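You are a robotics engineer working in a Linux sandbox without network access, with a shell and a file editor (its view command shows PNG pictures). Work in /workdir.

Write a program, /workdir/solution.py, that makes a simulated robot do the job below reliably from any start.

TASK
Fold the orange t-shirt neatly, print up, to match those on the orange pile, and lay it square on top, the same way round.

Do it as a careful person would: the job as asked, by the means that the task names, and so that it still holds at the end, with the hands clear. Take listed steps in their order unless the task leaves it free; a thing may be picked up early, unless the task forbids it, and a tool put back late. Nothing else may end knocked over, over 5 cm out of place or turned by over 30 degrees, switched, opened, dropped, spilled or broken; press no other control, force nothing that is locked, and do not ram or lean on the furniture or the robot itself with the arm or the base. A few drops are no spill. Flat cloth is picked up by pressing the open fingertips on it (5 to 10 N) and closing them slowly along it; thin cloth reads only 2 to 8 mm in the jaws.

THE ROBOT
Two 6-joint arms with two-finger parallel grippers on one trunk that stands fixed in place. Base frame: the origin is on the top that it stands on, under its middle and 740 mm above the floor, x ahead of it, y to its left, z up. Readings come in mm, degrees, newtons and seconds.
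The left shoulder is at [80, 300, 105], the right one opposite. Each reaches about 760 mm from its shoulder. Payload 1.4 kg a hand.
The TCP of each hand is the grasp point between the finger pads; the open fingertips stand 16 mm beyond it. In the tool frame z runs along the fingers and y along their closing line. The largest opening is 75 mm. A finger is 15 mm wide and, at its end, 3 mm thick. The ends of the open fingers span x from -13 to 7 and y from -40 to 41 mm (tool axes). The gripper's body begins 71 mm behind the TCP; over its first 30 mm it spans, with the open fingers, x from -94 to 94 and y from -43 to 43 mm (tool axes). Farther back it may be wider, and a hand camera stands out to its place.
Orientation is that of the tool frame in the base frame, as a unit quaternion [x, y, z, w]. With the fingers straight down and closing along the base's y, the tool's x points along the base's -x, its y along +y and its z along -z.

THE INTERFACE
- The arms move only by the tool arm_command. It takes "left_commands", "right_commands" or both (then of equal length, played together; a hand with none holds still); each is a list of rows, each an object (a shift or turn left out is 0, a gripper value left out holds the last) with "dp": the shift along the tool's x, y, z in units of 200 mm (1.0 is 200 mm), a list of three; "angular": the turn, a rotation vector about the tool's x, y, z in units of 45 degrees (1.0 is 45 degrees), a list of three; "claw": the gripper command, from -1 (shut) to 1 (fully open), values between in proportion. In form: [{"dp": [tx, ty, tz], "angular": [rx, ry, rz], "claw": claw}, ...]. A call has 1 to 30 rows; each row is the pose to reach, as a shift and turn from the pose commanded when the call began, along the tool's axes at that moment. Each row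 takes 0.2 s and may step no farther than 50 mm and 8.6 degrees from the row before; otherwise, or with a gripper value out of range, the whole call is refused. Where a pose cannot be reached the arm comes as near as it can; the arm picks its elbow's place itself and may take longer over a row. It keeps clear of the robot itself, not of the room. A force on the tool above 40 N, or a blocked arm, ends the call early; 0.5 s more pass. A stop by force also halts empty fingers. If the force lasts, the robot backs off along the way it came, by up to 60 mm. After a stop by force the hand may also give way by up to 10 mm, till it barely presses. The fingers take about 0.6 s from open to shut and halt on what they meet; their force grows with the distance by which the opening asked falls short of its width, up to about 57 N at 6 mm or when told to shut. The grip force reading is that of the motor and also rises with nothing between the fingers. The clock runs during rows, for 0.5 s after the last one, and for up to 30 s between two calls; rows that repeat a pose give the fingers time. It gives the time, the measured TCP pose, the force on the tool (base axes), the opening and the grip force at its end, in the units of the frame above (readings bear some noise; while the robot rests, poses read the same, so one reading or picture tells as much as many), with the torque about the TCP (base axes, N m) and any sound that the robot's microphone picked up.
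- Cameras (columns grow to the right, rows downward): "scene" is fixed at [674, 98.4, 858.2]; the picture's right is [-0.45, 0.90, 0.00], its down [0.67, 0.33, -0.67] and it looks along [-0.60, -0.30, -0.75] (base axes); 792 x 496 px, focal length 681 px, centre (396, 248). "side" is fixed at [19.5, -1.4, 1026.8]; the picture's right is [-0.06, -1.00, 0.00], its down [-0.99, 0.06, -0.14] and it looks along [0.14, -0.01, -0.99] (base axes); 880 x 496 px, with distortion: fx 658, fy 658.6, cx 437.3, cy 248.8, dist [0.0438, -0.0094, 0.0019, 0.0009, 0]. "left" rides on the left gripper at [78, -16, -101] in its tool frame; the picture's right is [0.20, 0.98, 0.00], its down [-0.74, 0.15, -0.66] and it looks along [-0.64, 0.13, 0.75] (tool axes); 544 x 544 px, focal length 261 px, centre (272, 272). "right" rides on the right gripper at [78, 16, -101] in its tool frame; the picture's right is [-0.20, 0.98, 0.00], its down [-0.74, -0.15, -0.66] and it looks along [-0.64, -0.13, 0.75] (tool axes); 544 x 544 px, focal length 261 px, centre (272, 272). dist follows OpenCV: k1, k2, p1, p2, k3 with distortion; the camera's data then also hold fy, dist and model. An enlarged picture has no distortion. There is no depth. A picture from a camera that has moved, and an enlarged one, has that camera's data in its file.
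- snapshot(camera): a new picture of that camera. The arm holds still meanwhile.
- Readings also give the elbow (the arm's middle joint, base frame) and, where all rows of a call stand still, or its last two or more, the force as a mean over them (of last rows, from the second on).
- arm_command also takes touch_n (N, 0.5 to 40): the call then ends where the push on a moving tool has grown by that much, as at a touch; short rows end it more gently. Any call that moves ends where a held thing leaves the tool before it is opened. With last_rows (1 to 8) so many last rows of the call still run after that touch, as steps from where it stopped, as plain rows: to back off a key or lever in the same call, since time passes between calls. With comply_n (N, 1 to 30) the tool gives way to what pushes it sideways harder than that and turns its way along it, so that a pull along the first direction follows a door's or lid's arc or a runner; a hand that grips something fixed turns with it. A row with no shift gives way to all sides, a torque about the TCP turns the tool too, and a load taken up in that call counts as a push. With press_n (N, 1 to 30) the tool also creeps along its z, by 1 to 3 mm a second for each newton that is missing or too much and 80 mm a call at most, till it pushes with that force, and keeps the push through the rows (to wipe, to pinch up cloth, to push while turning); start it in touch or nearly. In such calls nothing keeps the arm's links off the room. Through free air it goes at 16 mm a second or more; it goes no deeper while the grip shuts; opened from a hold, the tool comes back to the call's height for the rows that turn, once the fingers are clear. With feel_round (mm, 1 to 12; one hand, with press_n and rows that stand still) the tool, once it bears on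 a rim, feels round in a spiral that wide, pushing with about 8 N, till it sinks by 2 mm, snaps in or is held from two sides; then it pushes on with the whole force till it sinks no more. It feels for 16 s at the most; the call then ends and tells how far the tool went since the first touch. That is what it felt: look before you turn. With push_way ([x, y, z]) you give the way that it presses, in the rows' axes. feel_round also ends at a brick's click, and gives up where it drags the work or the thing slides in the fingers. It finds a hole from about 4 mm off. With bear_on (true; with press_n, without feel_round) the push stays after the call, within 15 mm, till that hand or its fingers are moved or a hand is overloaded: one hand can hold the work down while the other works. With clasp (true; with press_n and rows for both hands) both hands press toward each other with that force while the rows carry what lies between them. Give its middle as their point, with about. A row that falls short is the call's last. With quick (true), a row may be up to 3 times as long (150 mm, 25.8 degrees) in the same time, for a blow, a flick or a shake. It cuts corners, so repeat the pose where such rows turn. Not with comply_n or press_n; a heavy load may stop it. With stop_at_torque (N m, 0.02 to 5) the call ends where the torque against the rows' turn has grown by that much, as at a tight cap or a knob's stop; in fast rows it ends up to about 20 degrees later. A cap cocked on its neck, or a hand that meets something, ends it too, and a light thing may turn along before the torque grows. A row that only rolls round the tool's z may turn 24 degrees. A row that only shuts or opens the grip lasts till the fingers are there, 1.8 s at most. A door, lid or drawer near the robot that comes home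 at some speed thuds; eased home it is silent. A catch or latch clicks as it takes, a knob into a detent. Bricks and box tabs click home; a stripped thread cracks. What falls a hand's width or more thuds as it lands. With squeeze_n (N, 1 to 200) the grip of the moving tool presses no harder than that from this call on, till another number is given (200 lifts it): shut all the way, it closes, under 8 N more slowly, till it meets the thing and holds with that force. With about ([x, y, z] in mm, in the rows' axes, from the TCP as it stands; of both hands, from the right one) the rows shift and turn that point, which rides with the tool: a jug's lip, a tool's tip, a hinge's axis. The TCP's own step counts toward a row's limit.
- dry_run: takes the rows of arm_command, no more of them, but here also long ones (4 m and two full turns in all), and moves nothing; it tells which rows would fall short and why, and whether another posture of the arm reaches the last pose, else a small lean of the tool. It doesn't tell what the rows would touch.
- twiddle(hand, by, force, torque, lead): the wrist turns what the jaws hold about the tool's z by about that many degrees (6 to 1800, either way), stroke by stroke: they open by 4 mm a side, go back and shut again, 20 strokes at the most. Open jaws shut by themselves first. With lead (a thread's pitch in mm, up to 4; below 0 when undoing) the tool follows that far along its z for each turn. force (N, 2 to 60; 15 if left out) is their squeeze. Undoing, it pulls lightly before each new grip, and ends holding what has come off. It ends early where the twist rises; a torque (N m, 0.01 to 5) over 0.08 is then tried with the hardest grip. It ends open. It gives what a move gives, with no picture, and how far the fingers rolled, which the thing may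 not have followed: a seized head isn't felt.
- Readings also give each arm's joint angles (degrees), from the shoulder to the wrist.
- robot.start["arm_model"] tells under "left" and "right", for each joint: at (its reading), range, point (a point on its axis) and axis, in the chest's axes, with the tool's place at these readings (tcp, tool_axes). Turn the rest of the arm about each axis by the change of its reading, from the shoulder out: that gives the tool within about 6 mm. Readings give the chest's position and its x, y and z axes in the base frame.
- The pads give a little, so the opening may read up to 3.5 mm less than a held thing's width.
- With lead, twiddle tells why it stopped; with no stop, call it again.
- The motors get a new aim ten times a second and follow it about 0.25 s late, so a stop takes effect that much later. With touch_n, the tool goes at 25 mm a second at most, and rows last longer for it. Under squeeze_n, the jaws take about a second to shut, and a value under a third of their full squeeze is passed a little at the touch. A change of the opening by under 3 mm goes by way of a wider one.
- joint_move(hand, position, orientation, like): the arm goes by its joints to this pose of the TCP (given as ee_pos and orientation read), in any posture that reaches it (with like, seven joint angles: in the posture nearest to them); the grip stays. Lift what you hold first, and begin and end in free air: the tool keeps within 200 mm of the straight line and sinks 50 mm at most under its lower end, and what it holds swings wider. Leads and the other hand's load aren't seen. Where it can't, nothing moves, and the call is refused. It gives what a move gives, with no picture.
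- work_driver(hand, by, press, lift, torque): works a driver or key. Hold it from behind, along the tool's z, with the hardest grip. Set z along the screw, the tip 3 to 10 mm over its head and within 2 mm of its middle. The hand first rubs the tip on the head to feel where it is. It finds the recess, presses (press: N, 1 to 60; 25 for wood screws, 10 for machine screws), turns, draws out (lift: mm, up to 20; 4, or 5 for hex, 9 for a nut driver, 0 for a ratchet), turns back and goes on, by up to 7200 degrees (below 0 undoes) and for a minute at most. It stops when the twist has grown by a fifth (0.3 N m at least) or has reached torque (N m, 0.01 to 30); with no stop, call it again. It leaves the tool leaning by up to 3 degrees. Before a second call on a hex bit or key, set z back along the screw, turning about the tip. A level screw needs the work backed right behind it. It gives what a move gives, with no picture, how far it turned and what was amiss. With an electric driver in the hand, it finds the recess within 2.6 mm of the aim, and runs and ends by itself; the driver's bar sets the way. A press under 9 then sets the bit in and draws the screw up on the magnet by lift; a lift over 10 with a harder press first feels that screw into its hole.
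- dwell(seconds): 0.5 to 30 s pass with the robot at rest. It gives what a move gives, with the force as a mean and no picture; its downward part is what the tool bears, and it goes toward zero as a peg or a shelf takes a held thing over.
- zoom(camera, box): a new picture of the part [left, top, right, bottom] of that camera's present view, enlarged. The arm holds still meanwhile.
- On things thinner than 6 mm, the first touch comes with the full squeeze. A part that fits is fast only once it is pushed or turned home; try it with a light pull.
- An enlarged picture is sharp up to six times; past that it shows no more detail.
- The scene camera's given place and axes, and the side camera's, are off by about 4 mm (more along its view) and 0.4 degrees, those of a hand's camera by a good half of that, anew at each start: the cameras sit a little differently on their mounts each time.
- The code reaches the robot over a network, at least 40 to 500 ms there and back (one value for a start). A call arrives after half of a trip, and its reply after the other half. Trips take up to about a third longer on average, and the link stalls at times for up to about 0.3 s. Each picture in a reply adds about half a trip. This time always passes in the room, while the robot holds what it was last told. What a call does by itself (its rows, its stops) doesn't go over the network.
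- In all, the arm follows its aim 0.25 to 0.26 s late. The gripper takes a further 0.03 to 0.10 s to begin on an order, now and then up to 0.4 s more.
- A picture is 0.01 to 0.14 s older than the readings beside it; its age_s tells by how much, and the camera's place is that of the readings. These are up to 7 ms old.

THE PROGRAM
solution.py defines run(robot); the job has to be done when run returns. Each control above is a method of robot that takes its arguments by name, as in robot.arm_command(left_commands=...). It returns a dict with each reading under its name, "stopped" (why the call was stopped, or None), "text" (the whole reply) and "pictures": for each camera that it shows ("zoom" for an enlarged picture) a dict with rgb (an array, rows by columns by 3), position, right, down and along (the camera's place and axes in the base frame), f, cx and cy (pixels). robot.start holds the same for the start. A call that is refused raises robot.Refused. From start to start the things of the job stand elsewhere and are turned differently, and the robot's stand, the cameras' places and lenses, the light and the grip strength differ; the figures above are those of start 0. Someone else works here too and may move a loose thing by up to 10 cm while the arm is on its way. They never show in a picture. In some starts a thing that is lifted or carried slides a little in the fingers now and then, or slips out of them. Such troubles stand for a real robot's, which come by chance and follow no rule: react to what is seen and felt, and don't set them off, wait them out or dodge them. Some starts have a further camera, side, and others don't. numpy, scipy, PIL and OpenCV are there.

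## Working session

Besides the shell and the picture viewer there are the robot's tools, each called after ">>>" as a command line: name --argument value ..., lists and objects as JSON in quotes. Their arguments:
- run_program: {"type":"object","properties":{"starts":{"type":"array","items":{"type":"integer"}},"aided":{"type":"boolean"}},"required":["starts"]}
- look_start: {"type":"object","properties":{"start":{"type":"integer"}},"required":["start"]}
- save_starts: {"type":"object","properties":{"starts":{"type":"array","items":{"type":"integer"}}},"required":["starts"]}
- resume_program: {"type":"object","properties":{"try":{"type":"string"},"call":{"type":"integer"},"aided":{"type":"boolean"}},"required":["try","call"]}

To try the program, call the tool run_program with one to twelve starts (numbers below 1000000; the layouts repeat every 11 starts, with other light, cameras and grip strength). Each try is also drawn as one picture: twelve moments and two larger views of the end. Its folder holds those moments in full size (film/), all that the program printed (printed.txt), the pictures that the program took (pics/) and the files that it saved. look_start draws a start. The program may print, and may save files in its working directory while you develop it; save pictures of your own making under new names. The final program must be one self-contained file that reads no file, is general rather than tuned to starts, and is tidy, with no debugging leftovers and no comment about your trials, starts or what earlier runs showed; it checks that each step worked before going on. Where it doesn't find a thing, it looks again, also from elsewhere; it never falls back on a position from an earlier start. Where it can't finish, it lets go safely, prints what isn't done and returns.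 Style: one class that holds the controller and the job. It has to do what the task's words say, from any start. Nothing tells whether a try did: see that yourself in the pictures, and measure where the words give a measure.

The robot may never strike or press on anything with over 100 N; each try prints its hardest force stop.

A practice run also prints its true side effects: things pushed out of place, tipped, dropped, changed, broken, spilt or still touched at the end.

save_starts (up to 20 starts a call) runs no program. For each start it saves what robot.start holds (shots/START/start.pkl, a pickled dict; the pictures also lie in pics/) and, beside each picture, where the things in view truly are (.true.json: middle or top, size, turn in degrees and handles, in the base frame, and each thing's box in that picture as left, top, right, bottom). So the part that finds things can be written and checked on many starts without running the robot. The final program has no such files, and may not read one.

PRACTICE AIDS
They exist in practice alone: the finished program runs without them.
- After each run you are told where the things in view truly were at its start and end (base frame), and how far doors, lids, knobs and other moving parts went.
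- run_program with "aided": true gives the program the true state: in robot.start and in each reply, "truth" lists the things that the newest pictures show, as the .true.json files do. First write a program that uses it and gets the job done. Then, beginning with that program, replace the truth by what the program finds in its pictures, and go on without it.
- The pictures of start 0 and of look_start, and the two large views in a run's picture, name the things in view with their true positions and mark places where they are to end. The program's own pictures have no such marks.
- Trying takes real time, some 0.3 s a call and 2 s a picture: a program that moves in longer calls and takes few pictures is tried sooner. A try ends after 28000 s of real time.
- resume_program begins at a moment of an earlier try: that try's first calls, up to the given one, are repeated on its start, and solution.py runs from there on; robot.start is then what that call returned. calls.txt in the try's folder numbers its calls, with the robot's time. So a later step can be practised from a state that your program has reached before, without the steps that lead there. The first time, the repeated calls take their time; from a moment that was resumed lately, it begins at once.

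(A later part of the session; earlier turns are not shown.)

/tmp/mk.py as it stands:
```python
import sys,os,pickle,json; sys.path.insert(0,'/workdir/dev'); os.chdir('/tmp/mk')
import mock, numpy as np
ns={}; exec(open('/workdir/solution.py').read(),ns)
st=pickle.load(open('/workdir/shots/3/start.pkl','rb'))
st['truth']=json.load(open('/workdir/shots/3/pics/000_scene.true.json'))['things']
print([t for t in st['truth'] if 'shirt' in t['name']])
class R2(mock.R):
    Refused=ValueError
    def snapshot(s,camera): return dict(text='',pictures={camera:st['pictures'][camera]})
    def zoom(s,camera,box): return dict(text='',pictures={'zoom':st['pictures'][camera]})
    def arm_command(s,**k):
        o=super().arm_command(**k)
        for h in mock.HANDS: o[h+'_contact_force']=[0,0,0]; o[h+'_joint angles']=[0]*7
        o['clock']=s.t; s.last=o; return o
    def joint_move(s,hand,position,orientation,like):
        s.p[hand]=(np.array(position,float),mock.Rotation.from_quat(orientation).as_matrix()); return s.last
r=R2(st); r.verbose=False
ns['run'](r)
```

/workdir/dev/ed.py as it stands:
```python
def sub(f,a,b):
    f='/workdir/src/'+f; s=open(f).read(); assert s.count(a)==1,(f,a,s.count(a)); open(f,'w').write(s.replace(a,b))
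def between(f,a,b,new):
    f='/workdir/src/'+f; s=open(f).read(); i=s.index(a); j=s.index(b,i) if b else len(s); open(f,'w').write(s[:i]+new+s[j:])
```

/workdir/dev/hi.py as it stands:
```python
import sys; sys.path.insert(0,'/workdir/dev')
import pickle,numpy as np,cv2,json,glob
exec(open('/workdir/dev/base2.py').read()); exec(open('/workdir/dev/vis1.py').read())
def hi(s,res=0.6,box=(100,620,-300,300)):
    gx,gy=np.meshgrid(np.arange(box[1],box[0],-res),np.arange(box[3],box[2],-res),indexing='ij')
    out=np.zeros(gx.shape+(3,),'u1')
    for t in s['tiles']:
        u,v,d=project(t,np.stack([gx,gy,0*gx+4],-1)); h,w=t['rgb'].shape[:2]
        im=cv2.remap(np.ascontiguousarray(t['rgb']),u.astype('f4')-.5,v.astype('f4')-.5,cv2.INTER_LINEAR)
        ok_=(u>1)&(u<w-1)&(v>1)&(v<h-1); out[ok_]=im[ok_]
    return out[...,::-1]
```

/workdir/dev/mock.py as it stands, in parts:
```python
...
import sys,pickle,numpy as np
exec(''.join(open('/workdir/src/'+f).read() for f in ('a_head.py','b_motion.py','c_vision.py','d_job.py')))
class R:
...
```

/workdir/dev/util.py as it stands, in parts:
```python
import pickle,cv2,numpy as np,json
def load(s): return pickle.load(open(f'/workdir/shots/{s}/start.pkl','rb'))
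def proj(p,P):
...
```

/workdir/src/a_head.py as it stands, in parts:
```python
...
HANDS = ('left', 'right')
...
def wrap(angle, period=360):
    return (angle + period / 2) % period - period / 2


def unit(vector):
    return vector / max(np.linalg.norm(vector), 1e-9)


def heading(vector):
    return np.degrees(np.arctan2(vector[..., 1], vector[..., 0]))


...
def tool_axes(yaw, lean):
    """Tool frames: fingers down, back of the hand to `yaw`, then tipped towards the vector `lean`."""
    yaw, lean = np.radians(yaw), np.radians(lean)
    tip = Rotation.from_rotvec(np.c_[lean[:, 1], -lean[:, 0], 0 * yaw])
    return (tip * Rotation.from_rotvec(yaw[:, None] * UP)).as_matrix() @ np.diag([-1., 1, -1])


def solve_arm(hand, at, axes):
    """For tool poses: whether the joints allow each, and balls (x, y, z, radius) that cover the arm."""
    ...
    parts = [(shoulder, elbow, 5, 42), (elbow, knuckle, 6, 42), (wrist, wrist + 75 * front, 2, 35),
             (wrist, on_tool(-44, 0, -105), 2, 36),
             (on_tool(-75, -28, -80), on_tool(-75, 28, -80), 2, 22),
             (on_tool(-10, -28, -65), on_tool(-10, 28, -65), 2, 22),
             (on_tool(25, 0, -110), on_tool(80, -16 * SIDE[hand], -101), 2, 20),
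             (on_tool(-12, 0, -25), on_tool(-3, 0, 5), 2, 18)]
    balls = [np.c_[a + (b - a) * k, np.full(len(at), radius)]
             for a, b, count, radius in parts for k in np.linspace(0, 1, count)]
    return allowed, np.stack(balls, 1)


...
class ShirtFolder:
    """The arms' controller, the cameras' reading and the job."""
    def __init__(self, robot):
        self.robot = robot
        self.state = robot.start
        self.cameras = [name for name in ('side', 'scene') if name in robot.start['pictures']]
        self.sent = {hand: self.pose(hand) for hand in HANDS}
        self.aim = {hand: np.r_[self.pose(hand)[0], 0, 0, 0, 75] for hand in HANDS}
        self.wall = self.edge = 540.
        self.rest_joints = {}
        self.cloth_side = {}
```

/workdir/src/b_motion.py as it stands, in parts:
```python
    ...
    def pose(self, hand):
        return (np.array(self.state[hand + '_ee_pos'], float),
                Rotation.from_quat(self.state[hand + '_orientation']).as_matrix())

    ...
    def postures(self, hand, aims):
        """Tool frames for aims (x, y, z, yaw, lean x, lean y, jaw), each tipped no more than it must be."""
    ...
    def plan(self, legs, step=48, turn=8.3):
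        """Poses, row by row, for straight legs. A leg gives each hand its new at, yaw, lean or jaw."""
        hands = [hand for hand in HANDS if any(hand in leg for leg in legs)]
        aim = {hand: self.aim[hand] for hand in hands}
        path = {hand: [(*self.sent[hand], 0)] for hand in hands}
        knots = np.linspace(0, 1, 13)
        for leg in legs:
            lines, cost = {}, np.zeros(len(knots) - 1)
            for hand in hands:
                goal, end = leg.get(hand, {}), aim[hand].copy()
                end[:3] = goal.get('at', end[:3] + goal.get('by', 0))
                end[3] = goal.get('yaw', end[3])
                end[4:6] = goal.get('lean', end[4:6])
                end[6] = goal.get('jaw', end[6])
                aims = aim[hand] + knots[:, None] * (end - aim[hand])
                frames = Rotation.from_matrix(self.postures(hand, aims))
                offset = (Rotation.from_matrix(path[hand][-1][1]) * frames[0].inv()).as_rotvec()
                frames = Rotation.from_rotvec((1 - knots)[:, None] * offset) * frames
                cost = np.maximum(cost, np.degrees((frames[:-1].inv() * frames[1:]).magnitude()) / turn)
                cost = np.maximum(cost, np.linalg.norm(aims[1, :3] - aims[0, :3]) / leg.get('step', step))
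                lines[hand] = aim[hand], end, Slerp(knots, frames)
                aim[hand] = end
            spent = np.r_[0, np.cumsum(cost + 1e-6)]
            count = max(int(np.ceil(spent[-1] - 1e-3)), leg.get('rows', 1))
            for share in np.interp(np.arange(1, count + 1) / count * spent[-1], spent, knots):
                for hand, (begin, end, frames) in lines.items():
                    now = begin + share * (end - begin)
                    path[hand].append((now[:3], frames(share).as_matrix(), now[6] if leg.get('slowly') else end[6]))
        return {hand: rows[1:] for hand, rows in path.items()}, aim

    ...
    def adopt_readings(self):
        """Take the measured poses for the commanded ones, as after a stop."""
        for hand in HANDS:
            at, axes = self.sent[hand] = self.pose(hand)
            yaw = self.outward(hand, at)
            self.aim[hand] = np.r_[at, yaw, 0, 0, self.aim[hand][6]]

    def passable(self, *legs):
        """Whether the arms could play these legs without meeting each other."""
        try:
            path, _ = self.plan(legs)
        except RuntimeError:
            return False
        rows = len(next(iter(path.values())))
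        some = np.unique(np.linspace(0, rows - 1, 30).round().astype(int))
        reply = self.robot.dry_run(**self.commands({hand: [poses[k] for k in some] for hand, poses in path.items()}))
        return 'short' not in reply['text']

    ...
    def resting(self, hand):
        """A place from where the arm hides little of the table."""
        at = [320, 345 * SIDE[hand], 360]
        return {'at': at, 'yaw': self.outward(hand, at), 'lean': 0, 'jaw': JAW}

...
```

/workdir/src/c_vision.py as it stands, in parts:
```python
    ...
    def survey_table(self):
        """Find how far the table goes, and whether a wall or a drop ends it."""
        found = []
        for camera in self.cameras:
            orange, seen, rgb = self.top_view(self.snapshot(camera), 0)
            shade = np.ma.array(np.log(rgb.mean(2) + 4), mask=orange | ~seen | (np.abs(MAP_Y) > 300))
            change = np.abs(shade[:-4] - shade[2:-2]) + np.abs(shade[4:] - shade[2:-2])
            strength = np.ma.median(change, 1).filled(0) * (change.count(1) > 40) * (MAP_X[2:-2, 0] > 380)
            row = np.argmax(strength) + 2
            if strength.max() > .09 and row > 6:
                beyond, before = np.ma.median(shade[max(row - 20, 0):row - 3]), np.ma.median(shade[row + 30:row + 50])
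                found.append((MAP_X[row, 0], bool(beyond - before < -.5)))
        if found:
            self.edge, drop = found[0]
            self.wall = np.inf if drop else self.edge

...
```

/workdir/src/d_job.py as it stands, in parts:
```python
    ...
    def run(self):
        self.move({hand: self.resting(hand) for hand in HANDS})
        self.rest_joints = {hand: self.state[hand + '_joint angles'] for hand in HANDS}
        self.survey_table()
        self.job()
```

View /workdir/v/m.jpg

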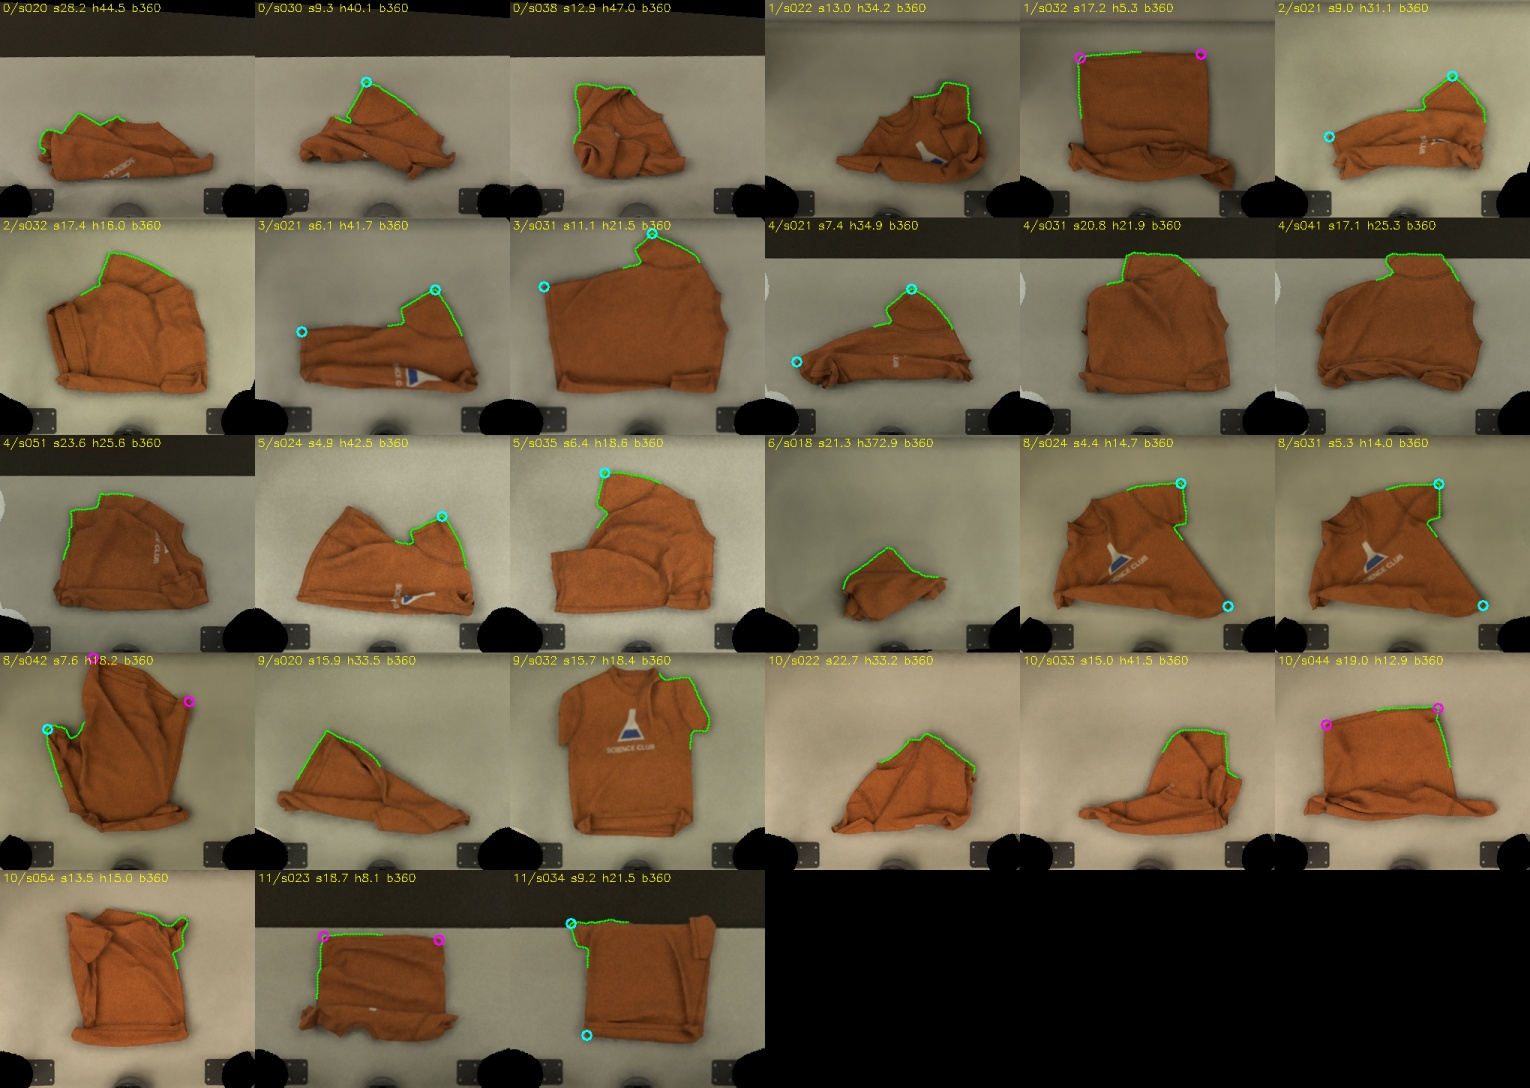

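>>> run_program --starts '[0,1,2,3,4,5,6,7,8,9,10,11]' --aided true

```text
start 0: the program ran to its end; ended at 1 s after 1 calls; force stops 0; side effects: none; picture: runs/010_start0/film.png
truly, at the start (base frame, mm): orange t-shirt middle [146.0, 12.0, 30.0], its own corners (two of the hem, then the upper outer ends) [[224.0, -6.0, 2.0], [156.0, 41.0, 4.0], [154.0, 98.0, 1.0], [205.0, -75.0, 1.0]], the middle of its top edge [46.0, 32.0, 9.0], 18% lying open; folded orange t-shirt middle [205.0, 520.0, 31.0], turned 90.0 degrees; folded orange t-shirt middle [196.0, 516.0, 10.0], turned 88.0 degrees
truly, at the end (base frame, mm): orange t-shirt middle [146.0, 12.0, 30.0], its own corners (two of the hem, then the upper outer ends) [[224.0, -6.0, 2.0], [156.0, 41.0, 4.0], [154.0, 98.0, 1.0], [205.0, -75.0, 1.0]], the middle of its top edge [46.0, 32.0, 9.0], 18% lying open; folded orange t-shirt middle [205.0, 520.0, 31.0], turned 90.0 degrees; folded orange t-shirt middle [196.0, 516.0, 10.0], turned 88.0 degrees
Traceback (most recent call last):
  File "solution.py", line 936, in run
    try: Dev(Spy(robot)).run()
         ~~~~~~~~~~~~~~~~~~~^^
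  File "solution.py", line 855, in run
    self.move({hand: self.resting(hand) for hand in HANDS})
    ~~~~~~~~~^^^^^^^^^^^^^^^^^^^^^^^^^^^^^^^^^^^^^^^^^^^^^^
  File "solution.py", line 202, in move
    raise RuntimeError(f"a move ended early ({self.state['stopped'] or 'it fell short'})")
RuntimeError: a move ended early (it fell short)

start 1: the program ran to its end; ended at 1 s after 1 calls; force stops 0; side effects: none; picture: runs/010_start1/film.png
truly, at the start (base frame, mm): orange t-shirt middle [162.0, -102.0, 30.0], its own corners (two of the hem, then the upper outer ends) [[82.0, -91.0, 2.0], [154.0, -132.0, 4.0], [160.0, -189.0, 1.0], [96.0, -20.0, 1.0]], the middle of its top edge [263.0, -115.0, 9.0], 18% lying open; folded orange t-shirt middle [112.0, -540.0, 10.0], turned -63.0 degrees; folded orange t-shirt middle [106.0, -549.0, 31.0], turned -60.0 degrees
truly, at the end (base frame, mm): orange t-shirt middle [162.0, -102.0, 30.0], its own corners (two of the hem, then the upper outer ends) [[82.0, -91.0, 2.0], [154.0, -132.0, 4.0], [160.0, -189.0, 1.0], [96.0, -20.0, 1.0]], the middle of its top edge [263.0, -115.0, 9.0], 18% lying open; folded orange t-shirt middle [106.0, -549.0, 31.0], turned -60.0 degrees; folded orange t-shirt middle [112.0, -540.0, 10.0], turned -63.0 degrees
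Traceback (most recent call last):
  File "solution.py", line 936, in run
    try: Dev(Spy(robot)).run()
         ~~~~~~~~~~~~~~~~~~~^^
  File "solution.py", line 855, in run
    self.move({hand: self.resting(hand) for hand in HANDS})
    ~~~~~~~~~^^^^^^^^^^^^^^^^^^^^^^^^^^^^^^^^^^^^^^^^^^^^^^
  File "solution.py", line 202, in move
    raise RuntimeError(f"a move ended early ({self.state['stopped'] or 'it fell short'})")
RuntimeError: a move ended early (it fell short)

start 2: the program ran to its end; ended at 1 s after 1 calls; force stops 0; side effects: none; picture: runs/010_start2/film.png
truly, at the start (base frame, mm): orange t-shirt middle [183.0, -132.0, 30.0], its own corners (two of the hem, then the upper outer ends) [[120.0, -82.0, 2.0], [161.0, -153.0, 4.0], [137.0, -205.0, 1.0], [168.0, -28.0, 1.0]], the middle of its top edge [264.0, -194.0, 9.0], 18% lying open; folded orange t-shirt middle [134.0, -554.0, 10.0], turned -89.0 degrees; folded orange t-shirt middle [123.0, -561.0, 31.0], turned -87.0 degrees
truly, at the end (base frame, mm): orange t-shirt middle [183.0, -132.0, 30.0], its own corners (two of the hem, then the upper outer ends) [[120.0, -82.0, 2.0], [161.0, -153.0, 4.0], [137.0, -205.0, 1.0], [168.0, -28.0, 1.0]], the middle of its top edge [264.0, -194.0, 9.0], 18% lying open; folded orange t-shirt middle [134.0, -554.0, 10.0], turned -89.0 degrees; folded orange t-shirt middle [123.0, -561.0, 31.0], turned -87.0 degrees
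Traceback (most recent call last):
  File "solution.py", line 936, in run
    try: Dev(Spy(robot)).run()
         ~~~~~~~~~~~~~~~~~~~^^
  File "solution.py", line 855, in run
    self.move({hand: self.resting(hand) for hand in HANDS})
    ~~~~~~~~~^^^^^^^^^^^^^^^^^^^^^^^^^^^^^^^^^^^^^^^^^^^^^^
  File "solution.py", line 202, in move
    raise RuntimeError(f"a move ended early ({self.state['stopped'] or 'it fell short'})")
RuntimeError: a move ended early (it fell short)

start 3: the program ran to its end; ended at 1 s after 1 calls; force stops 0; side effects: none; picture: runs/010_start3/film.png
truly, at the start (base frame, mm): orange t-shirt middle [195.0, -38.0, 30.0], its own corners (two of the hem, then the upper outer ends) [[123.0, -3.0, 2.0], [179.0, -64.0, 4.0], [167.0, -120.0, 1.0], [158.0, 60.0, 1.0]], the middle of its top edge [288.0, -81.0, 9.0], 17% lying open; folded orange t-shirt middle [202.0, -584.0, 10.0], turned -105.0 degrees; folded orange t-shirt middle [192.0, -582.0, 31.0], turned -103.0 degrees
truly, at the end (base frame, mm): orange t-shirt middle [195.0, -38.0, 30.0], its own corners (two of the hem, then the upper outer ends) [[123.0, -3.0, 2.0], [179.0, -64.0, 4.0], [167.0, -120.0, 1.0], [158.0, 60.0, 1.0]], the middle of its top edge [288.0, -81.0, 9.0], 17% lying open; folded orange t-shirt middle [202.0, -584.0, 10.0], turned -105.0 degrees; folded orange t-shirt middle [192.0, -582.0, 31.0], turned -103.0 degrees
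Traceback (most recent call last):
  File "solution.py", line 936, in run
    try: Dev(Spy(robot)).run()
         ~~~~~~~~~~~~~~~~~~~^^
  File "solution.py", line 855, in run
    self.move({hand: self.resting(hand) for hand in HANDS})
    ~~~~~~~~~^^^^^^^^^^^^^^^^^^^^^^^^^^^^^^^^^^^^^^^^^^^^^^
  File "solution.py", line 202, in move
    raise RuntimeError(f"a move ended early ({self.state['stopped'] or 'it fell short'})")
RuntimeError: a move ended early (it fell short)

start 4: the program ran to its end; ended at 1 s after 1 calls; force stops 0; side effects: none; picture: runs/010_start4/film.png
truly, at the start (base frame, mm): orange t-shirt middle [198.0, 67.0, 30.0], its own corners (two of the hem, then the upper outer ends) [[278.0, 77.0, 2.0], [198.0, 98.0, 4.0], [178.0, 151.0, 1.0], [282.0, 4.0, 1.0]], the middle of its top edge [97.0, 53.0, 9.0], 17% lying open; folded orange t-shirt middle [271.0, 509.0, 31.0], turned 92.0 degrees; folded orange t-shirt middle [263.0, 504.0, 10.0], turned 89.0 degrees; flash card pack middle [319.0, -685.0, 9.0], turned 97.0 degrees
truly, at the end (base frame, mm): orange t-shirt middle [198.0, 67.0, 30.0], its own corners (two of the hem, then the upper outer ends) [[278.0, 77.0, 2.0], [198.0, 98.0, 4.0], [178.0, 151.0, 1.0], [282.0, 4.0, 1.0]], the middle of its top edge [97.0, 53.0, 9.0], 17% lying open; folded orange t-shirt middle [271.0, 509.0, 31.0], turned 92.0 degrees; folded orange t-shirt middle [263.0, 504.0, 10.0], turned 89.0 degrees; flash card pack middle [319.0, -685.0, 9.0], turned 97.0 degrees
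Traceback (most recent call last):
  File "solution.py", line 936, in run
    try: Dev(Spy(robot)).run()
         ~~~~~~~~~~~~~~~~~~~^^
  File "solution.py", line 855, in run
    self.move({hand: self.resting(hand) for hand in HANDS})
    ~~~~~~~~~^^^^^^^^^^^^^^^^^^^^^^^^^^^^^^^^^^^^^^^^^^^^^^
  File "solution.py", line 202, in move
    raise RuntimeError(f"a move ended early ({self.state['stopped'] or 'it fell short'})")
RuntimeError: a move ended early (it fell short)

start 5: the program ran to its end; ended at 1 s after 1 calls; force stops 0; side effects: none; picture: runs/010_start5/film.png
truly, at the start (base frame, mm): orange t-shirt middle [221.0, -67.0, 30.0], its own corners (two of the hem, then the upper outer ends) [[142.0, -79.0, 2.0], [222.0, -98.0, 4.0], [244.0, -150.0, 1.0], [135.0, -7.0, 1.0]], the middle of its top edge [322.0, -50.0, 9.0], 18% lying open; folded orange t-shirt middle [193.0, -545.0, 10.0], turned -62.0 degrees; folded orange t-shirt middle [187.0, -554.0, 31.0], turned -59.0 degrees
truly, at the end (base frame, mm): orange t-shirt middle [221.0, -67.0, 30.0], its own corners (two of the hem, then the upper outer ends) [[142.0, -79.0, 2.0], [222.0, -98.0, 4.0], [244.0, -150.0, 1.0], [135.0, -7.0, 1.0]], the middle of its top edge [322.0, -50.0, 9.0], 18% lying open; folded orange t-shirt middle [187.0, -554.0, 31.0], turned -59.0 degrees; folded orange t-shirt middle [193.0, -545.0, 10.0], turned -62.0 degrees
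Traceback (most recent call last):
  File "solution.py", line 936, in run
    try: Dev(Spy(robot)).run()
         ~~~~~~~~~~~~~~~~~~~^^
  File "solution.py", line 855, in run
    self.move({hand: self.resting(hand) for hand in HANDS})
    ~~~~~~~~~^^^^^^^^^^^^^^^^^^^^^^^^^^^^^^^^^^^^^^^^^^^^^^
  File "solution.py", line 202, in move
    raise RuntimeError(f"a move ended early ({self.state['stopped'] or 'it fell short'})")
RuntimeError: a move ended early (it fell short)

start 6: the program ran to its end; ended at 1 s after 1 calls; force stops 0; side effects: none; picture: runs/010_start6/film.png
truly, at the start (base frame, mm): orange t-shirt middle [213.0, -55.0, 30.0], its own corners (two of the hem, then the upper outer ends) [[132.0, -50.0, 2.0], [207.0, -85.0, 4.0], [218.0, -141.0, 1.0], [141.0, 22.0, 1.0]], the middle of its top edge [315.0, -59.0, 9.0], 18% lying open; folded orange t-shirt middle [217.0, -523.0, 10.0], turned -77.0 degrees; folded orange t-shirt middle [207.0, -536.0, 31.0], turned -74.0 degrees
truly, at the end (base frame, mm): orange t-shirt middle [213.0, -55.0, 30.0], its own corners (two of the hem, then the upper outer ends) [[132.0, -50.0, 2.0], [207.0, -85.0, 4.0], [218.0, -141.0, 1.0], [141.0, 22.0, 1.0]], the middle of its top edge [315.0, -59.0, 9.0], 18% lying open; folded orange t-shirt middle [207.0, -536.0, 31.0], turned -74.0 degrees; folded orange t-shirt middle [217.0, -523.0, 10.0], turned -77.0 degrees
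Traceback (most recent call last):
  File "solution.py", line 936, in run
    try: Dev(Spy(robot)).run()
         ~~~~~~~~~~~~~~~~~~~^^
  File "solution.py", line 855, in run
    self.move({hand: self.resting(hand) for hand in HANDS})
    ~~~~~~~~~^^^^^^^^^^^^^^^^^^^^^^^^^^^^^^^^^^^^^^^^^^^^^^
  File "solution.py", line 202, in move
    raise RuntimeError(f"a move ended early ({self.state['stopped'] or 'it fell short'})")
RuntimeError: a move ended early (it fell short)

start 7: the program ran to its end; ended at 1 s after 1 calls; force stops 0; side effects: none; picture: runs/010_start7/film.png
truly, at the start (base frame, mm): orange t-shirt middle [207.0, -116.0, 30.0], its own corners (two of the hem, then the upper outer ends) [[134.0, -82.0, 2.0], [191.0, -142.0, 4.0], [180.0, -198.0, 1.0], [169.0, -19.0, 1.0]], the middle of its top edge [301.0, -158.0, 9.0], 18% lying open; folded orange t-shirt middle [248.0, -518.0, 10.0], turned -93.0 degrees; folded orange t-shirt middle [240.0, -520.0, 31.0], turned -91.0 degrees
truly, at the end (base frame, mm): orange t-shirt middle [207.0, -116.0, 30.0], its own corners (two of the hem, then the upper outer ends) [[134.0, -82.0, 2.0], [191.0, -142.0, 4.0], [180.0, -198.0, 1.0], [169.0, -19.0, 1.0]], the middle of its top edge [301.0, -158.0, 9.0], 18% lying open; folded orange t-shirt middle [240.0, -520.0, 31.0], turned -91.0 degrees; folded orange t-shirt middle [248.0, -518.0, 10.0], turned -93.0 degrees
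Traceback (most recent call last):
  File "solution.py", line 936, in run
    try: Dev(Spy(robot)).run()
         ~~~~~~~~~~~~~~~~~~~^^
  File "solution.py", line 855, in run
    self.move({hand: self.resting(hand) for hand in HANDS})
    ~~~~~~~~~^^^^^^^^^^^^^^^^^^^^^^^^^^^^^^^^^^^^^^^^^^^^^^
  File "solution.py", line 202, in move
    raise RuntimeError(f"a move ended early ({self.state['stopped'] or 'it fell short'})")
RuntimeError: a move ended early (it fell short)

start 8: the program ran to its end; ended at 1 s after 1 calls; force stops 0; side effects: none; picture: runs/010_start8/film.png
truly, at the start (base frame, mm): orange t-shirt middle [135.0, -49.0, 30.0], its own corners (two of the hem, then the upper outer ends) [[72.0, 1.0, 2.0], [113.0, -70.0, 4.0], [89.0, -122.0, 1.0], [120.0, 55.0, 1.0]], the middle of its top edge [216.0, -111.0, 9.0], 18% lying open; folded orange t-shirt middle [186.0, -492.0, 10.0], turned -76.0 degrees; folded orange t-shirt middle [176.0, -505.0, 31.0], turned -73.0 degrees
truly, at the end (base frame, mm): orange t-shirt middle [135.0, -49.0, 30.0], its own corners (two of the hem, then the upper outer ends) [[72.0, 1.0, 2.0], [113.0, -70.0, 4.0], [89.0, -122.0, 1.0], [120.0, 55.0, 1.0]], the middle of its top edge [216.0, -111.0, 9.0], 18% lying open; folded orange t-shirt middle [176.0, -505.0, 31.0], turned -73.0 degrees; folded orange t-shirt middle [186.0, -492.0, 10.0], turned -76.0 degrees
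Traceback (most recent call last):
  File "solution.py", line 936, in run
    try: Dev(Spy(robot)).run()
         ~~~~~~~~~~~~~~~~~~~^^
  File "solution.py", line 855, in run
    self.move({hand: self.resting(hand) for hand in HANDS})
    ~~~~~~~~~^^^^^^^^^^^^^^^^^^^^^^^^^^^^^^^^^^^^^^^^^^^^^^
  File "solution.py", line 202, in move
    raise RuntimeError(f"a move ended early ({self.state['stopped'] or 'it fell short'})")
RuntimeError: a move ended early (it fell short)

start 9: the program ran to its end; ended at 1 s after 1 calls; force stops 0; side effects: none; picture: runs/010_start9/film.png
truly, at the start (base frame, mm): orange t-shirt middle [231.0, -126.0, 30.0], its own corners (two of the hem, then the upper outer ends) [[152.0, -138.0, 2.0], [232.0, -157.0, 4.0], [254.0, -209.0, 1.0], [145.0, -66.0, 1.0]], the middle of its top edge [332.0, -109.0, 9.0], 18% lying open; folded orange t-shirt middle [121.0, -565.0, 10.0], turned -113.0 degrees; folded orange t-shirt middle [111.0, -567.0, 31.0], turned -110.0 degrees
truly, at the end (base frame, mm): orange t-shirt middle [231.0, -126.0, 30.0], its own corners (two of the hem, then the upper outer ends) [[152.0, -138.0, 2.0], [232.0, -157.0, 4.0], [254.0, -209.0, 1.0], [145.0, -66.0, 1.0]], the middle of its top edge [332.0, -109.0, 9.0], 18% lying open; folded orange t-shirt middle [121.0, -565.0, 10.0], turned -113.0 degrees; folded orange t-shirt middle [111.0, -567.0, 31.0], turned -110.0 degrees
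Traceback (most recent call last):
  File "solution.py", line 936, in run
    try: Dev(Spy(robot)).run()
         ~~~~~~~~~~~~~~~~~~~^^
  File "solution.py", line 855, in run
    self.move({hand: self.resting(hand) for hand in HANDS})
    ~~~~~~~~~^^^^^^^^^^^^^^^^^^^^^^^^^^^^^^^^^^^^^^^^^^^^^^
  File "solution.py", line 202, in move
    raise RuntimeError(f"a move ended early ({self.state['stopped'] or 'it fell short'})")
RuntimeError: a move ended early (it fell short)

start 10: the program ran to its end; ended at 1 s after 1 calls; force stops 0; side effects: none; picture: runs/010_start10/film.png
truly, at the start (base frame, mm): orange t-shirt middle [189.0, -148.0, 30.0], its own corners (two of the hem, then the upper outer ends) [[115.0, -117.0, 2.0], [174.0, -175.0, 4.0], [165.0, -232.0, 1.0], [147.0, -52.0, 1.0]], the middle of its top edge [284.0, -187.0, 9.0], 18% lying open; folded orange t-shirt middle [186.0, -527.0, 10.0], turned -62.0 degrees; folded orange t-shirt middle [180.0, -536.0, 31.0], turned -60.0 degrees
truly, at the end (base frame, mm): orange t-shirt middle [189.0, -148.0, 30.0], its own corners (two of the hem, then the upper outer ends) [[115.0, -117.0, 2.0], [174.0, -175.0, 4.0], [165.0, -232.0, 1.0], [147.0, -52.0, 1.0]], the middle of its top edge [284.0, -187.0, 9.0], 18% lying open; folded orange t-shirt middle [180.0, -536.0, 31.0], turned -60.0 degrees; folded orange t-shirt middle [186.0, -527.0, 10.0], turned -62.0 degrees
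Traceback (most recent call last):
  File "solution.py", line 936, in run
    try: Dev(Spy(robot)).run()
         ~~~~~~~~~~~~~~~~~~~^^
  File "solution.py", line 855, in run
    self.move({hand: self.resting(hand) for hand in HANDS})
    ~~~~~~~~~^^^^^^^^^^^^^^^^^^^^^^^^^^^^^^^^^^^^^^^^^^^^^^
  File "solution.py", line 202, in move
    raise RuntimeError(f"a move ended early ({self.state['stopped'] or 'it fell short'})")
RuntimeError: a move ended early (it fell short)

start 11: the program ran to its end; ended at 1 s after 1 calls; force stops 0; side effects: none; picture: runs/010_start11/film.png
truly, at the start (base frame, mm): orange t-shirt middle [146.0, 12.0, 30.0], its own corners (two of the hem, then the upper outer ends) [[224.0, -6.0, 2.0], [156.0, 41.0, 4.0], [154.0, 98.0, 1.0], [205.0, -75.0, 1.0]], the middle of its top edge [46.0, 32.0, 9.0], 18% lying open; folded orange t-shirt middle [205.0, 520.0, 31.0], turned 90.0 degrees; folded orange t-shirt middle [196.0, 516.0, 10.0], turned 88.0 degrees
truly, at the end (base frame, mm): orange t-shirt middle [146.0, 12.0, 30.0], its own corners (two of the hem, then the upper outer ends) [[224.0, -6.0, 2.0], [156.0, 41.0, 4.0], [154.0, 98.0, 1.0], [205.0, -75.0, 1.0]], the middle of its top edge [46.0, 32.0, 9.0], 18% lying open; folded orange t-shirt middle [205.0, 520.0, 31.0], turned 90.0 degrees; folded orange t-shirt middle [196.0, 516.0, 10.0], turned 88.0 degrees
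Traceback (most recent call last):
  File "solution.py", line 936, in run
    try: Dev(Spy(robot)).run()
         ~~~~~~~~~~~~~~~~~~~^^
  File "solution.py", line 855, in run
    self.move({hand: self.resting(hand) for hand in HANDS})
    ~~~~~~~~~^^^^^^^^^^^^^^^^^^^^^^^^^^^^^^^^^^^^^^^^^^^^^^
  File "solution.py", line 202, in move
    raise RuntimeError(f"a move ended early ({self.state['stopped'] or 'it fell short'})")
RuntimeError: a move ended early (it fell short)
```

```bash
cd /workdir; cat runs/010_start0/log.txt runs/010_start3/log.txt; sed -n '/def rows/,/def go/p' dev/hi.py | head -40; grep -n "def \|ORIENT\|diag" dev/hi.py | head -50
```

```text
#1 run/run 7 t=1/1 l[393, 298, 143] F[-1, -1, -1] w45.0 r[391, -296, 140] F[-1, 0, -3] w45.0 ['left hand out of reach, approached as far as the arm can: row 1 (row 1: joint 4 at its end (1 is at the shoulder); short by 14.0 mm and 1.0 degrees)', 'right hand out of reach, approached as far as the arm can: row 1 (row 1: joint 4 at its end (1 is at the shoulder); short by 20.0 mm and 1.0 degrees)', "left joints allow a turn about the tool's z of: [120.0, -120.0]", "right joints allow a turn about the tool's z of: [120.0, -120.0]"]
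#1 run/run 7 t=1/1 l[393, 297, 142] F[-2, 0, -2] w45.1 r[392, -296, 142] F[-3, 0, -3] w45.1 ['left hand out of reach, approached as far as the arm can: row 1 (row 1: joint 4 at its end (1 is at the shoulder); short by 11.0 mm and 1.0 degrees)', 'right hand out of reach, approached as far as the arm can: row 1 (row 1: joint 4 at its end (1 is at the shoulder); short by 19.0 mm and 1.0 degrees)', "left joints allow a turn about the tool's z of: [120.0, -120.0]", "right joints allow a turn about the tool's z of: [120.0, -120.0]"]
4:def hi(s,res=0.6,box=(100,620,-300,300)):
```

```bash
cd /workdir; cat > /tmp/j1.py <<'E'
import sys; sys.path.insert(0,'/workdir/dev')
import pickle,numpy as np
src=''.join(open('/workdir/src/'+f).read() for f in ('a_head.py','b_motion.py','c_vision.py','d_job.py')).replace('return allowed, np.stack','global J; J=joints\n    return allowed, np.stack')
exec(src)
np.set_printoptions(precision=1,suppress=True)
class R: pass
for s in (0,3):
    r=R(); r.start=pickle.load(open(f'/workdir/shots/{s}/start.pkl','rb')); F=ShirtFolder(r)
    for h in HANDS:
        solve_arm(h,*[a[None] for a in F.pose(h)]); print(J,r.start[h+'_joint angles'])
    path,_=F.plan([{h:F.resting(h) for h in HANDS}])
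    for at,ax,j in path['right']: solve_arm('right',at[None],ax[None]); print(at,J)
import pprint; pprint.pprint(r.start['arm_model']['right'],width=200)
E
python3 /tmp/j1.py; grep -n "def tilt\|def need\|88\|84" dev/base2.py dev/kin.py dev/e3.py | head -20
```

```text
[[-0.7 24.9 76.  79.3 -0.5 -0.8]] [0.6, 24.8, 0.0, 76.1, 79.2, 89.5, 0.8]
[[ 0.7 25.3 73.8 81.5  0.5  0.7]] [0.6, 25.3, 0.0, 73.8, 81.5, 89.5, 0.7]
[ 383.4 -303.5  168.1] [[-0.8 25.7 63.6 93.4  0.1  1. ]]
[ 372.  -311.   202.7] [[-2.2 16.9 66.4 91.3 -0.   1.1]]
[ 361.9 -317.6  233.2] [[-3.4 10.7 66.5 90.6 -0.1  1.1]]
[ 351.9 -324.1  263.5] [[-4.8  3.9 67.3 88.5 -0.2  0.9]]
[ 341.8 -330.7  294. ] [[-6.2 -0.7 65.4 88.1 -0.2  0.7]]
[ 331.8 -337.3  324.3] [[-7.8 -6.  64.8 85.8 -0.1  0.4]]
[ 320. -345.  360.] [[-9.8 -9.7 61.2 84.9  0.  -0. ]]
[[-0.7 24.8 77.1 78.4 -0.6 -0.7]] [0.7, 24.8, 0.0, 77.0, 78.4, 89.4, 0.7]
[[ 0.5 25.2 73.8 81.3  0.6  0.8]] [0.5, 25.3, 0.0, 73.7, 81.5, 89.4, 0.8]
[ 384.1 -303.7  167.5] [[-0.9 25.7 63.7 93.2  0.3  1. ]]
[ 372.5 -311.2  202.4] [[-2.3 16.9 66.4 91.1  0.1  1.1]]
[ 362.3 -317.8  232.9] [[-3.5 10.7 66.6 90.5 -0.1  1.1]]
[ 352.2 -324.3  263.3] [[-4.8  3.9 67.4 88.3 -0.1  1. ]]
[ 342.  -330.8  293.8] [[-6.3 -0.6 65.5 88.  -0.2  0.8]]
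[ 331.9 -337.3  324.2] [[-7.8 -6.  64.9 85.7 -0.1  0.5]]
[ 320. -345.  360.] [[-9.8 -9.7 61.2 84.9  0.  -0. ]]
{'at': [0.53, 25.27, 0.0, 73.68, 81.48, 89.42, 0.77],
 'axis': [[0.0, 0.0, 1.0], [-0.0092, 1.0, 0.0], [0.0, 0.0, 0.0], [-0.0092, 1.0, 0.0], [-0.0092, 1.0, 0.0], [-0.9999, -0.0092, 0.0076], [-0.0077, 0.01, -0.9999]],
 'point': [[60.0, -300.0, -40.9], [80.0, -299.8, 0.0], [80.0, -299.8, 0.0], [192.7, -298.8, 238.8], [444.1, -296.4, 259.9], [483.0, -296.1, 185.6], [443.2, -296.1, 150.6]],
 'range': [[-148.0, 173.0], [-88.0, 118.0], [0.0, 0.0], [2.0, 175.0], [-88.0, 88.0], [2.0, 178.0], [-118.0, 118.0]],
 'slides': [False, False, False, False, False, False, False],
 'tcp': [398.2, -294.6, 19.9],
 'tool_axes': [[-1.0, 0.0042, 0.0078], [0.0042, 0.9999, 0.01], [-0.0077, 0.01, -0.9999]]}
dev/base2.py:24:LO=np.array([-145,-84,46,-85,-85,-115]);HI=np.array([145,114,171,85,85,115])
dev/e3.py:18:    tw=0.5*pic['f']*0.88/0.658*0.75*0.658*1.6/1.0; tw=pic['f']*0.55; th=tw*496/880
```

```bash
cd /workdir; python3 - <<'E'
import sys; sys.path.insert(0,'/workdir/dev')
from ed import *
between('b_motion.py',"                frames = Rotation.from_matrix(self.postures(hand, aims))","                cost = np.maximum(cost, np.degrees","""                frames = Rotation.from_matrix([path[hand][-1][1], *self.postures(hand, aims[1:])])
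""")
between('b_motion.py',"            yaw = self.outward(hand, at)\n","    def passable","""            lean = np.degrees(np.arccos(np.clip(-axes[2, 2], -1, 1))) * unit(axes[:2, 2])
            back = tool_axes(np.zeros(1), lean[None])[0].T @ axes[:, 0]
            outward = self.outward(hand, at)
            yaw = outward + wrap(-heading(back) - outward)
            self.aim[hand] = np.r_[at, yaw, lean, self.aim[hand][6]]

""")
sub('a_head.py',"""        self.sent = {hand: self.pose(hand) for hand in HANDS}
        self.aim = {hand: np.r_[self.pose(hand)[0], 0, 0, 0, 75] for hand in HANDS}
        self.wall = self.edge = 540.
""","""        self.sent, self.aim = {}, {hand: np.full(7, 75.) for hand in HANDS}
        self.adopt_readings()
        self.wall = self.edge = np.inf
""")
sub('c_vision.py',"""        if found:
            self.edge, drop = found[0]
            self.wall = np.inf if drop else self.edge""","""        self.edge, drop = found[0] if found else (540., False)
        self.wall = np.inf if drop else self.edge""")
E
cat >> /tmp/j1.py <<'E'
for yaw,lean in ((50,(20,10)),(-120,(-30,5))):
    ax=tool_axes(np.array([yaw]),np.array([lean]))[0]; F.state=dict(F.state,right_orientation=Rotation.from_matrix(ax).as_quat()); F.adopt_readings(); print(F.aim['right'])
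E
python3 /tmp/j1.py | grep -v "'"; python3 dev/mock.py 2>&1 | grep "ERR\|Error\|bad \[[1-9]\|bad \[0, [1-9]"; cat src/{a_head,b_motion,c_vision,d_job,z_dev}.py > solution.py;  python3 /tmp/mk.py | tail -3
```

```text
[[-0.7 24.9 76.  79.3 -0.5 -0.8]] [0.6, 24.8, 0.0, 76.1, 79.2, 89.5, 0.8]
[[ 0.7 25.3 73.8 81.5  0.5  0.7]] [0.6, 25.3, 0.0, 73.8, 81.5, 89.5, 0.7]
[ 384.9 -302.5  163.6] [[-0.8 18.8 73.2 84.   0.4  0.9]]
[ 373.2 -310.1  198.9] [[-2.2 11.6 73.8 84.   0.4  1. ]]
[ 362.8 -317.   230.5] [[-3.5  6.2 72.8 84.6  0.3  0.9]]
[ 352.4 -323.8  261.9] [[-4.9  0.2 72.4 83.7  0.3  0.8]]
[ 342.  -330.6  293.5] [[-6.4 -3.9 69.8 84.   0.2  0.7]]
[ 331.6 -337.4  324.9] [[-8.  -7.5 66.8 83.9  0.1  0.4]]
[ 320. -345.  360.] [[-9.8 -9.7 61.2 84.9  0.  -0. ]]
[[-0.7 24.8 77.1 78.4 -0.6 -0.7]] [0.7, 24.8, 0.0, 77.0, 78.4, 89.4, 0.7]
[[ 0.5 25.2 73.8 81.3  0.6  0.8]] [0.5, 25.3, 0.0, 73.7, 81.5, 89.4, 0.8]
[ 385.5 -302.8  163.1] [[-0.9 18.9 73.2 83.8  0.5  0.9]]
[ 374.9 -309.6  195. ] [[-2.1 12.4 73.7 84.   0.4  1. ]]
[ 363.3 -317.2  230.1] [[-3.6  6.2 72.8 84.5  0.4  1. ]]
[ 352.7 -323.9  261.7] [[-5.   0.2 72.4 83.6  0.4  0.9]]
[ 342.2 -330.7  293.4] [[-6.5 -3.3 69.  84.7  0.3  0.7]]
[ 331.7 -337.5  325. ] [[-8.  -7.6 66.8 83.8  0.2  0.4]]
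[ 320. -345.  360.] [[-9.8 -9.7 61.2 84.9  0.  -0. ]]
[ 398.3 -294.6  124.8   50.    20.    10.    75. ]
[ 398.3 -294.6  124.8 -120.   -30.     5.    75. ]
  hover 16 gap -3@13 low 63 bad [0, 1] ([387, 205, 70], 15) ([215, 198, 69], 20) ('cam', [368, 163, 246], 'motor', [328, 153, 279])
[{'name': 'orange t-shirt', 'centre': [195.0, -38.0, 30.0], 'corners': [[122.0, 73.0, 15.0], [166.0, -140.0, 13.0], [300.0, -95.0, 6.0], [214.0, 61.0, 9.0]], 'top_z': 88.0, 'own_corners': [[123.0, -3.0, 2.0], [179.0, -64.0, 4.0], [167.0, -120.0, 1.0], [158.0, 60.0, 1.0]], 'lies_open': 0.17, 'neck': [288.0, -81.0, 9.0], 'box': [339, 214, 463, 361]}, {'name': 'folded orange t-shirt', 'centre': [202.0, -584.0, 10.0], 'size': [215.0, 244.0, 21.0], 'yaw': -105.0, 'tilt': 0, 'foot_top_z': [-2.0, 22.0], 'box': [369, 83, 502, 117]}, {'name': 'folded orange t-shirt', 'centre': [192.0, -582.0, 31.0], 'size': [215.0, 244.0, 21.0], 'yaw': -103.0, 'tilt': 0, 'foot_top_z': [21.0, 41.0], 'box': [374, 34, 510, 104]}]
TROUBLE 163 the shirt would not lie flat
```

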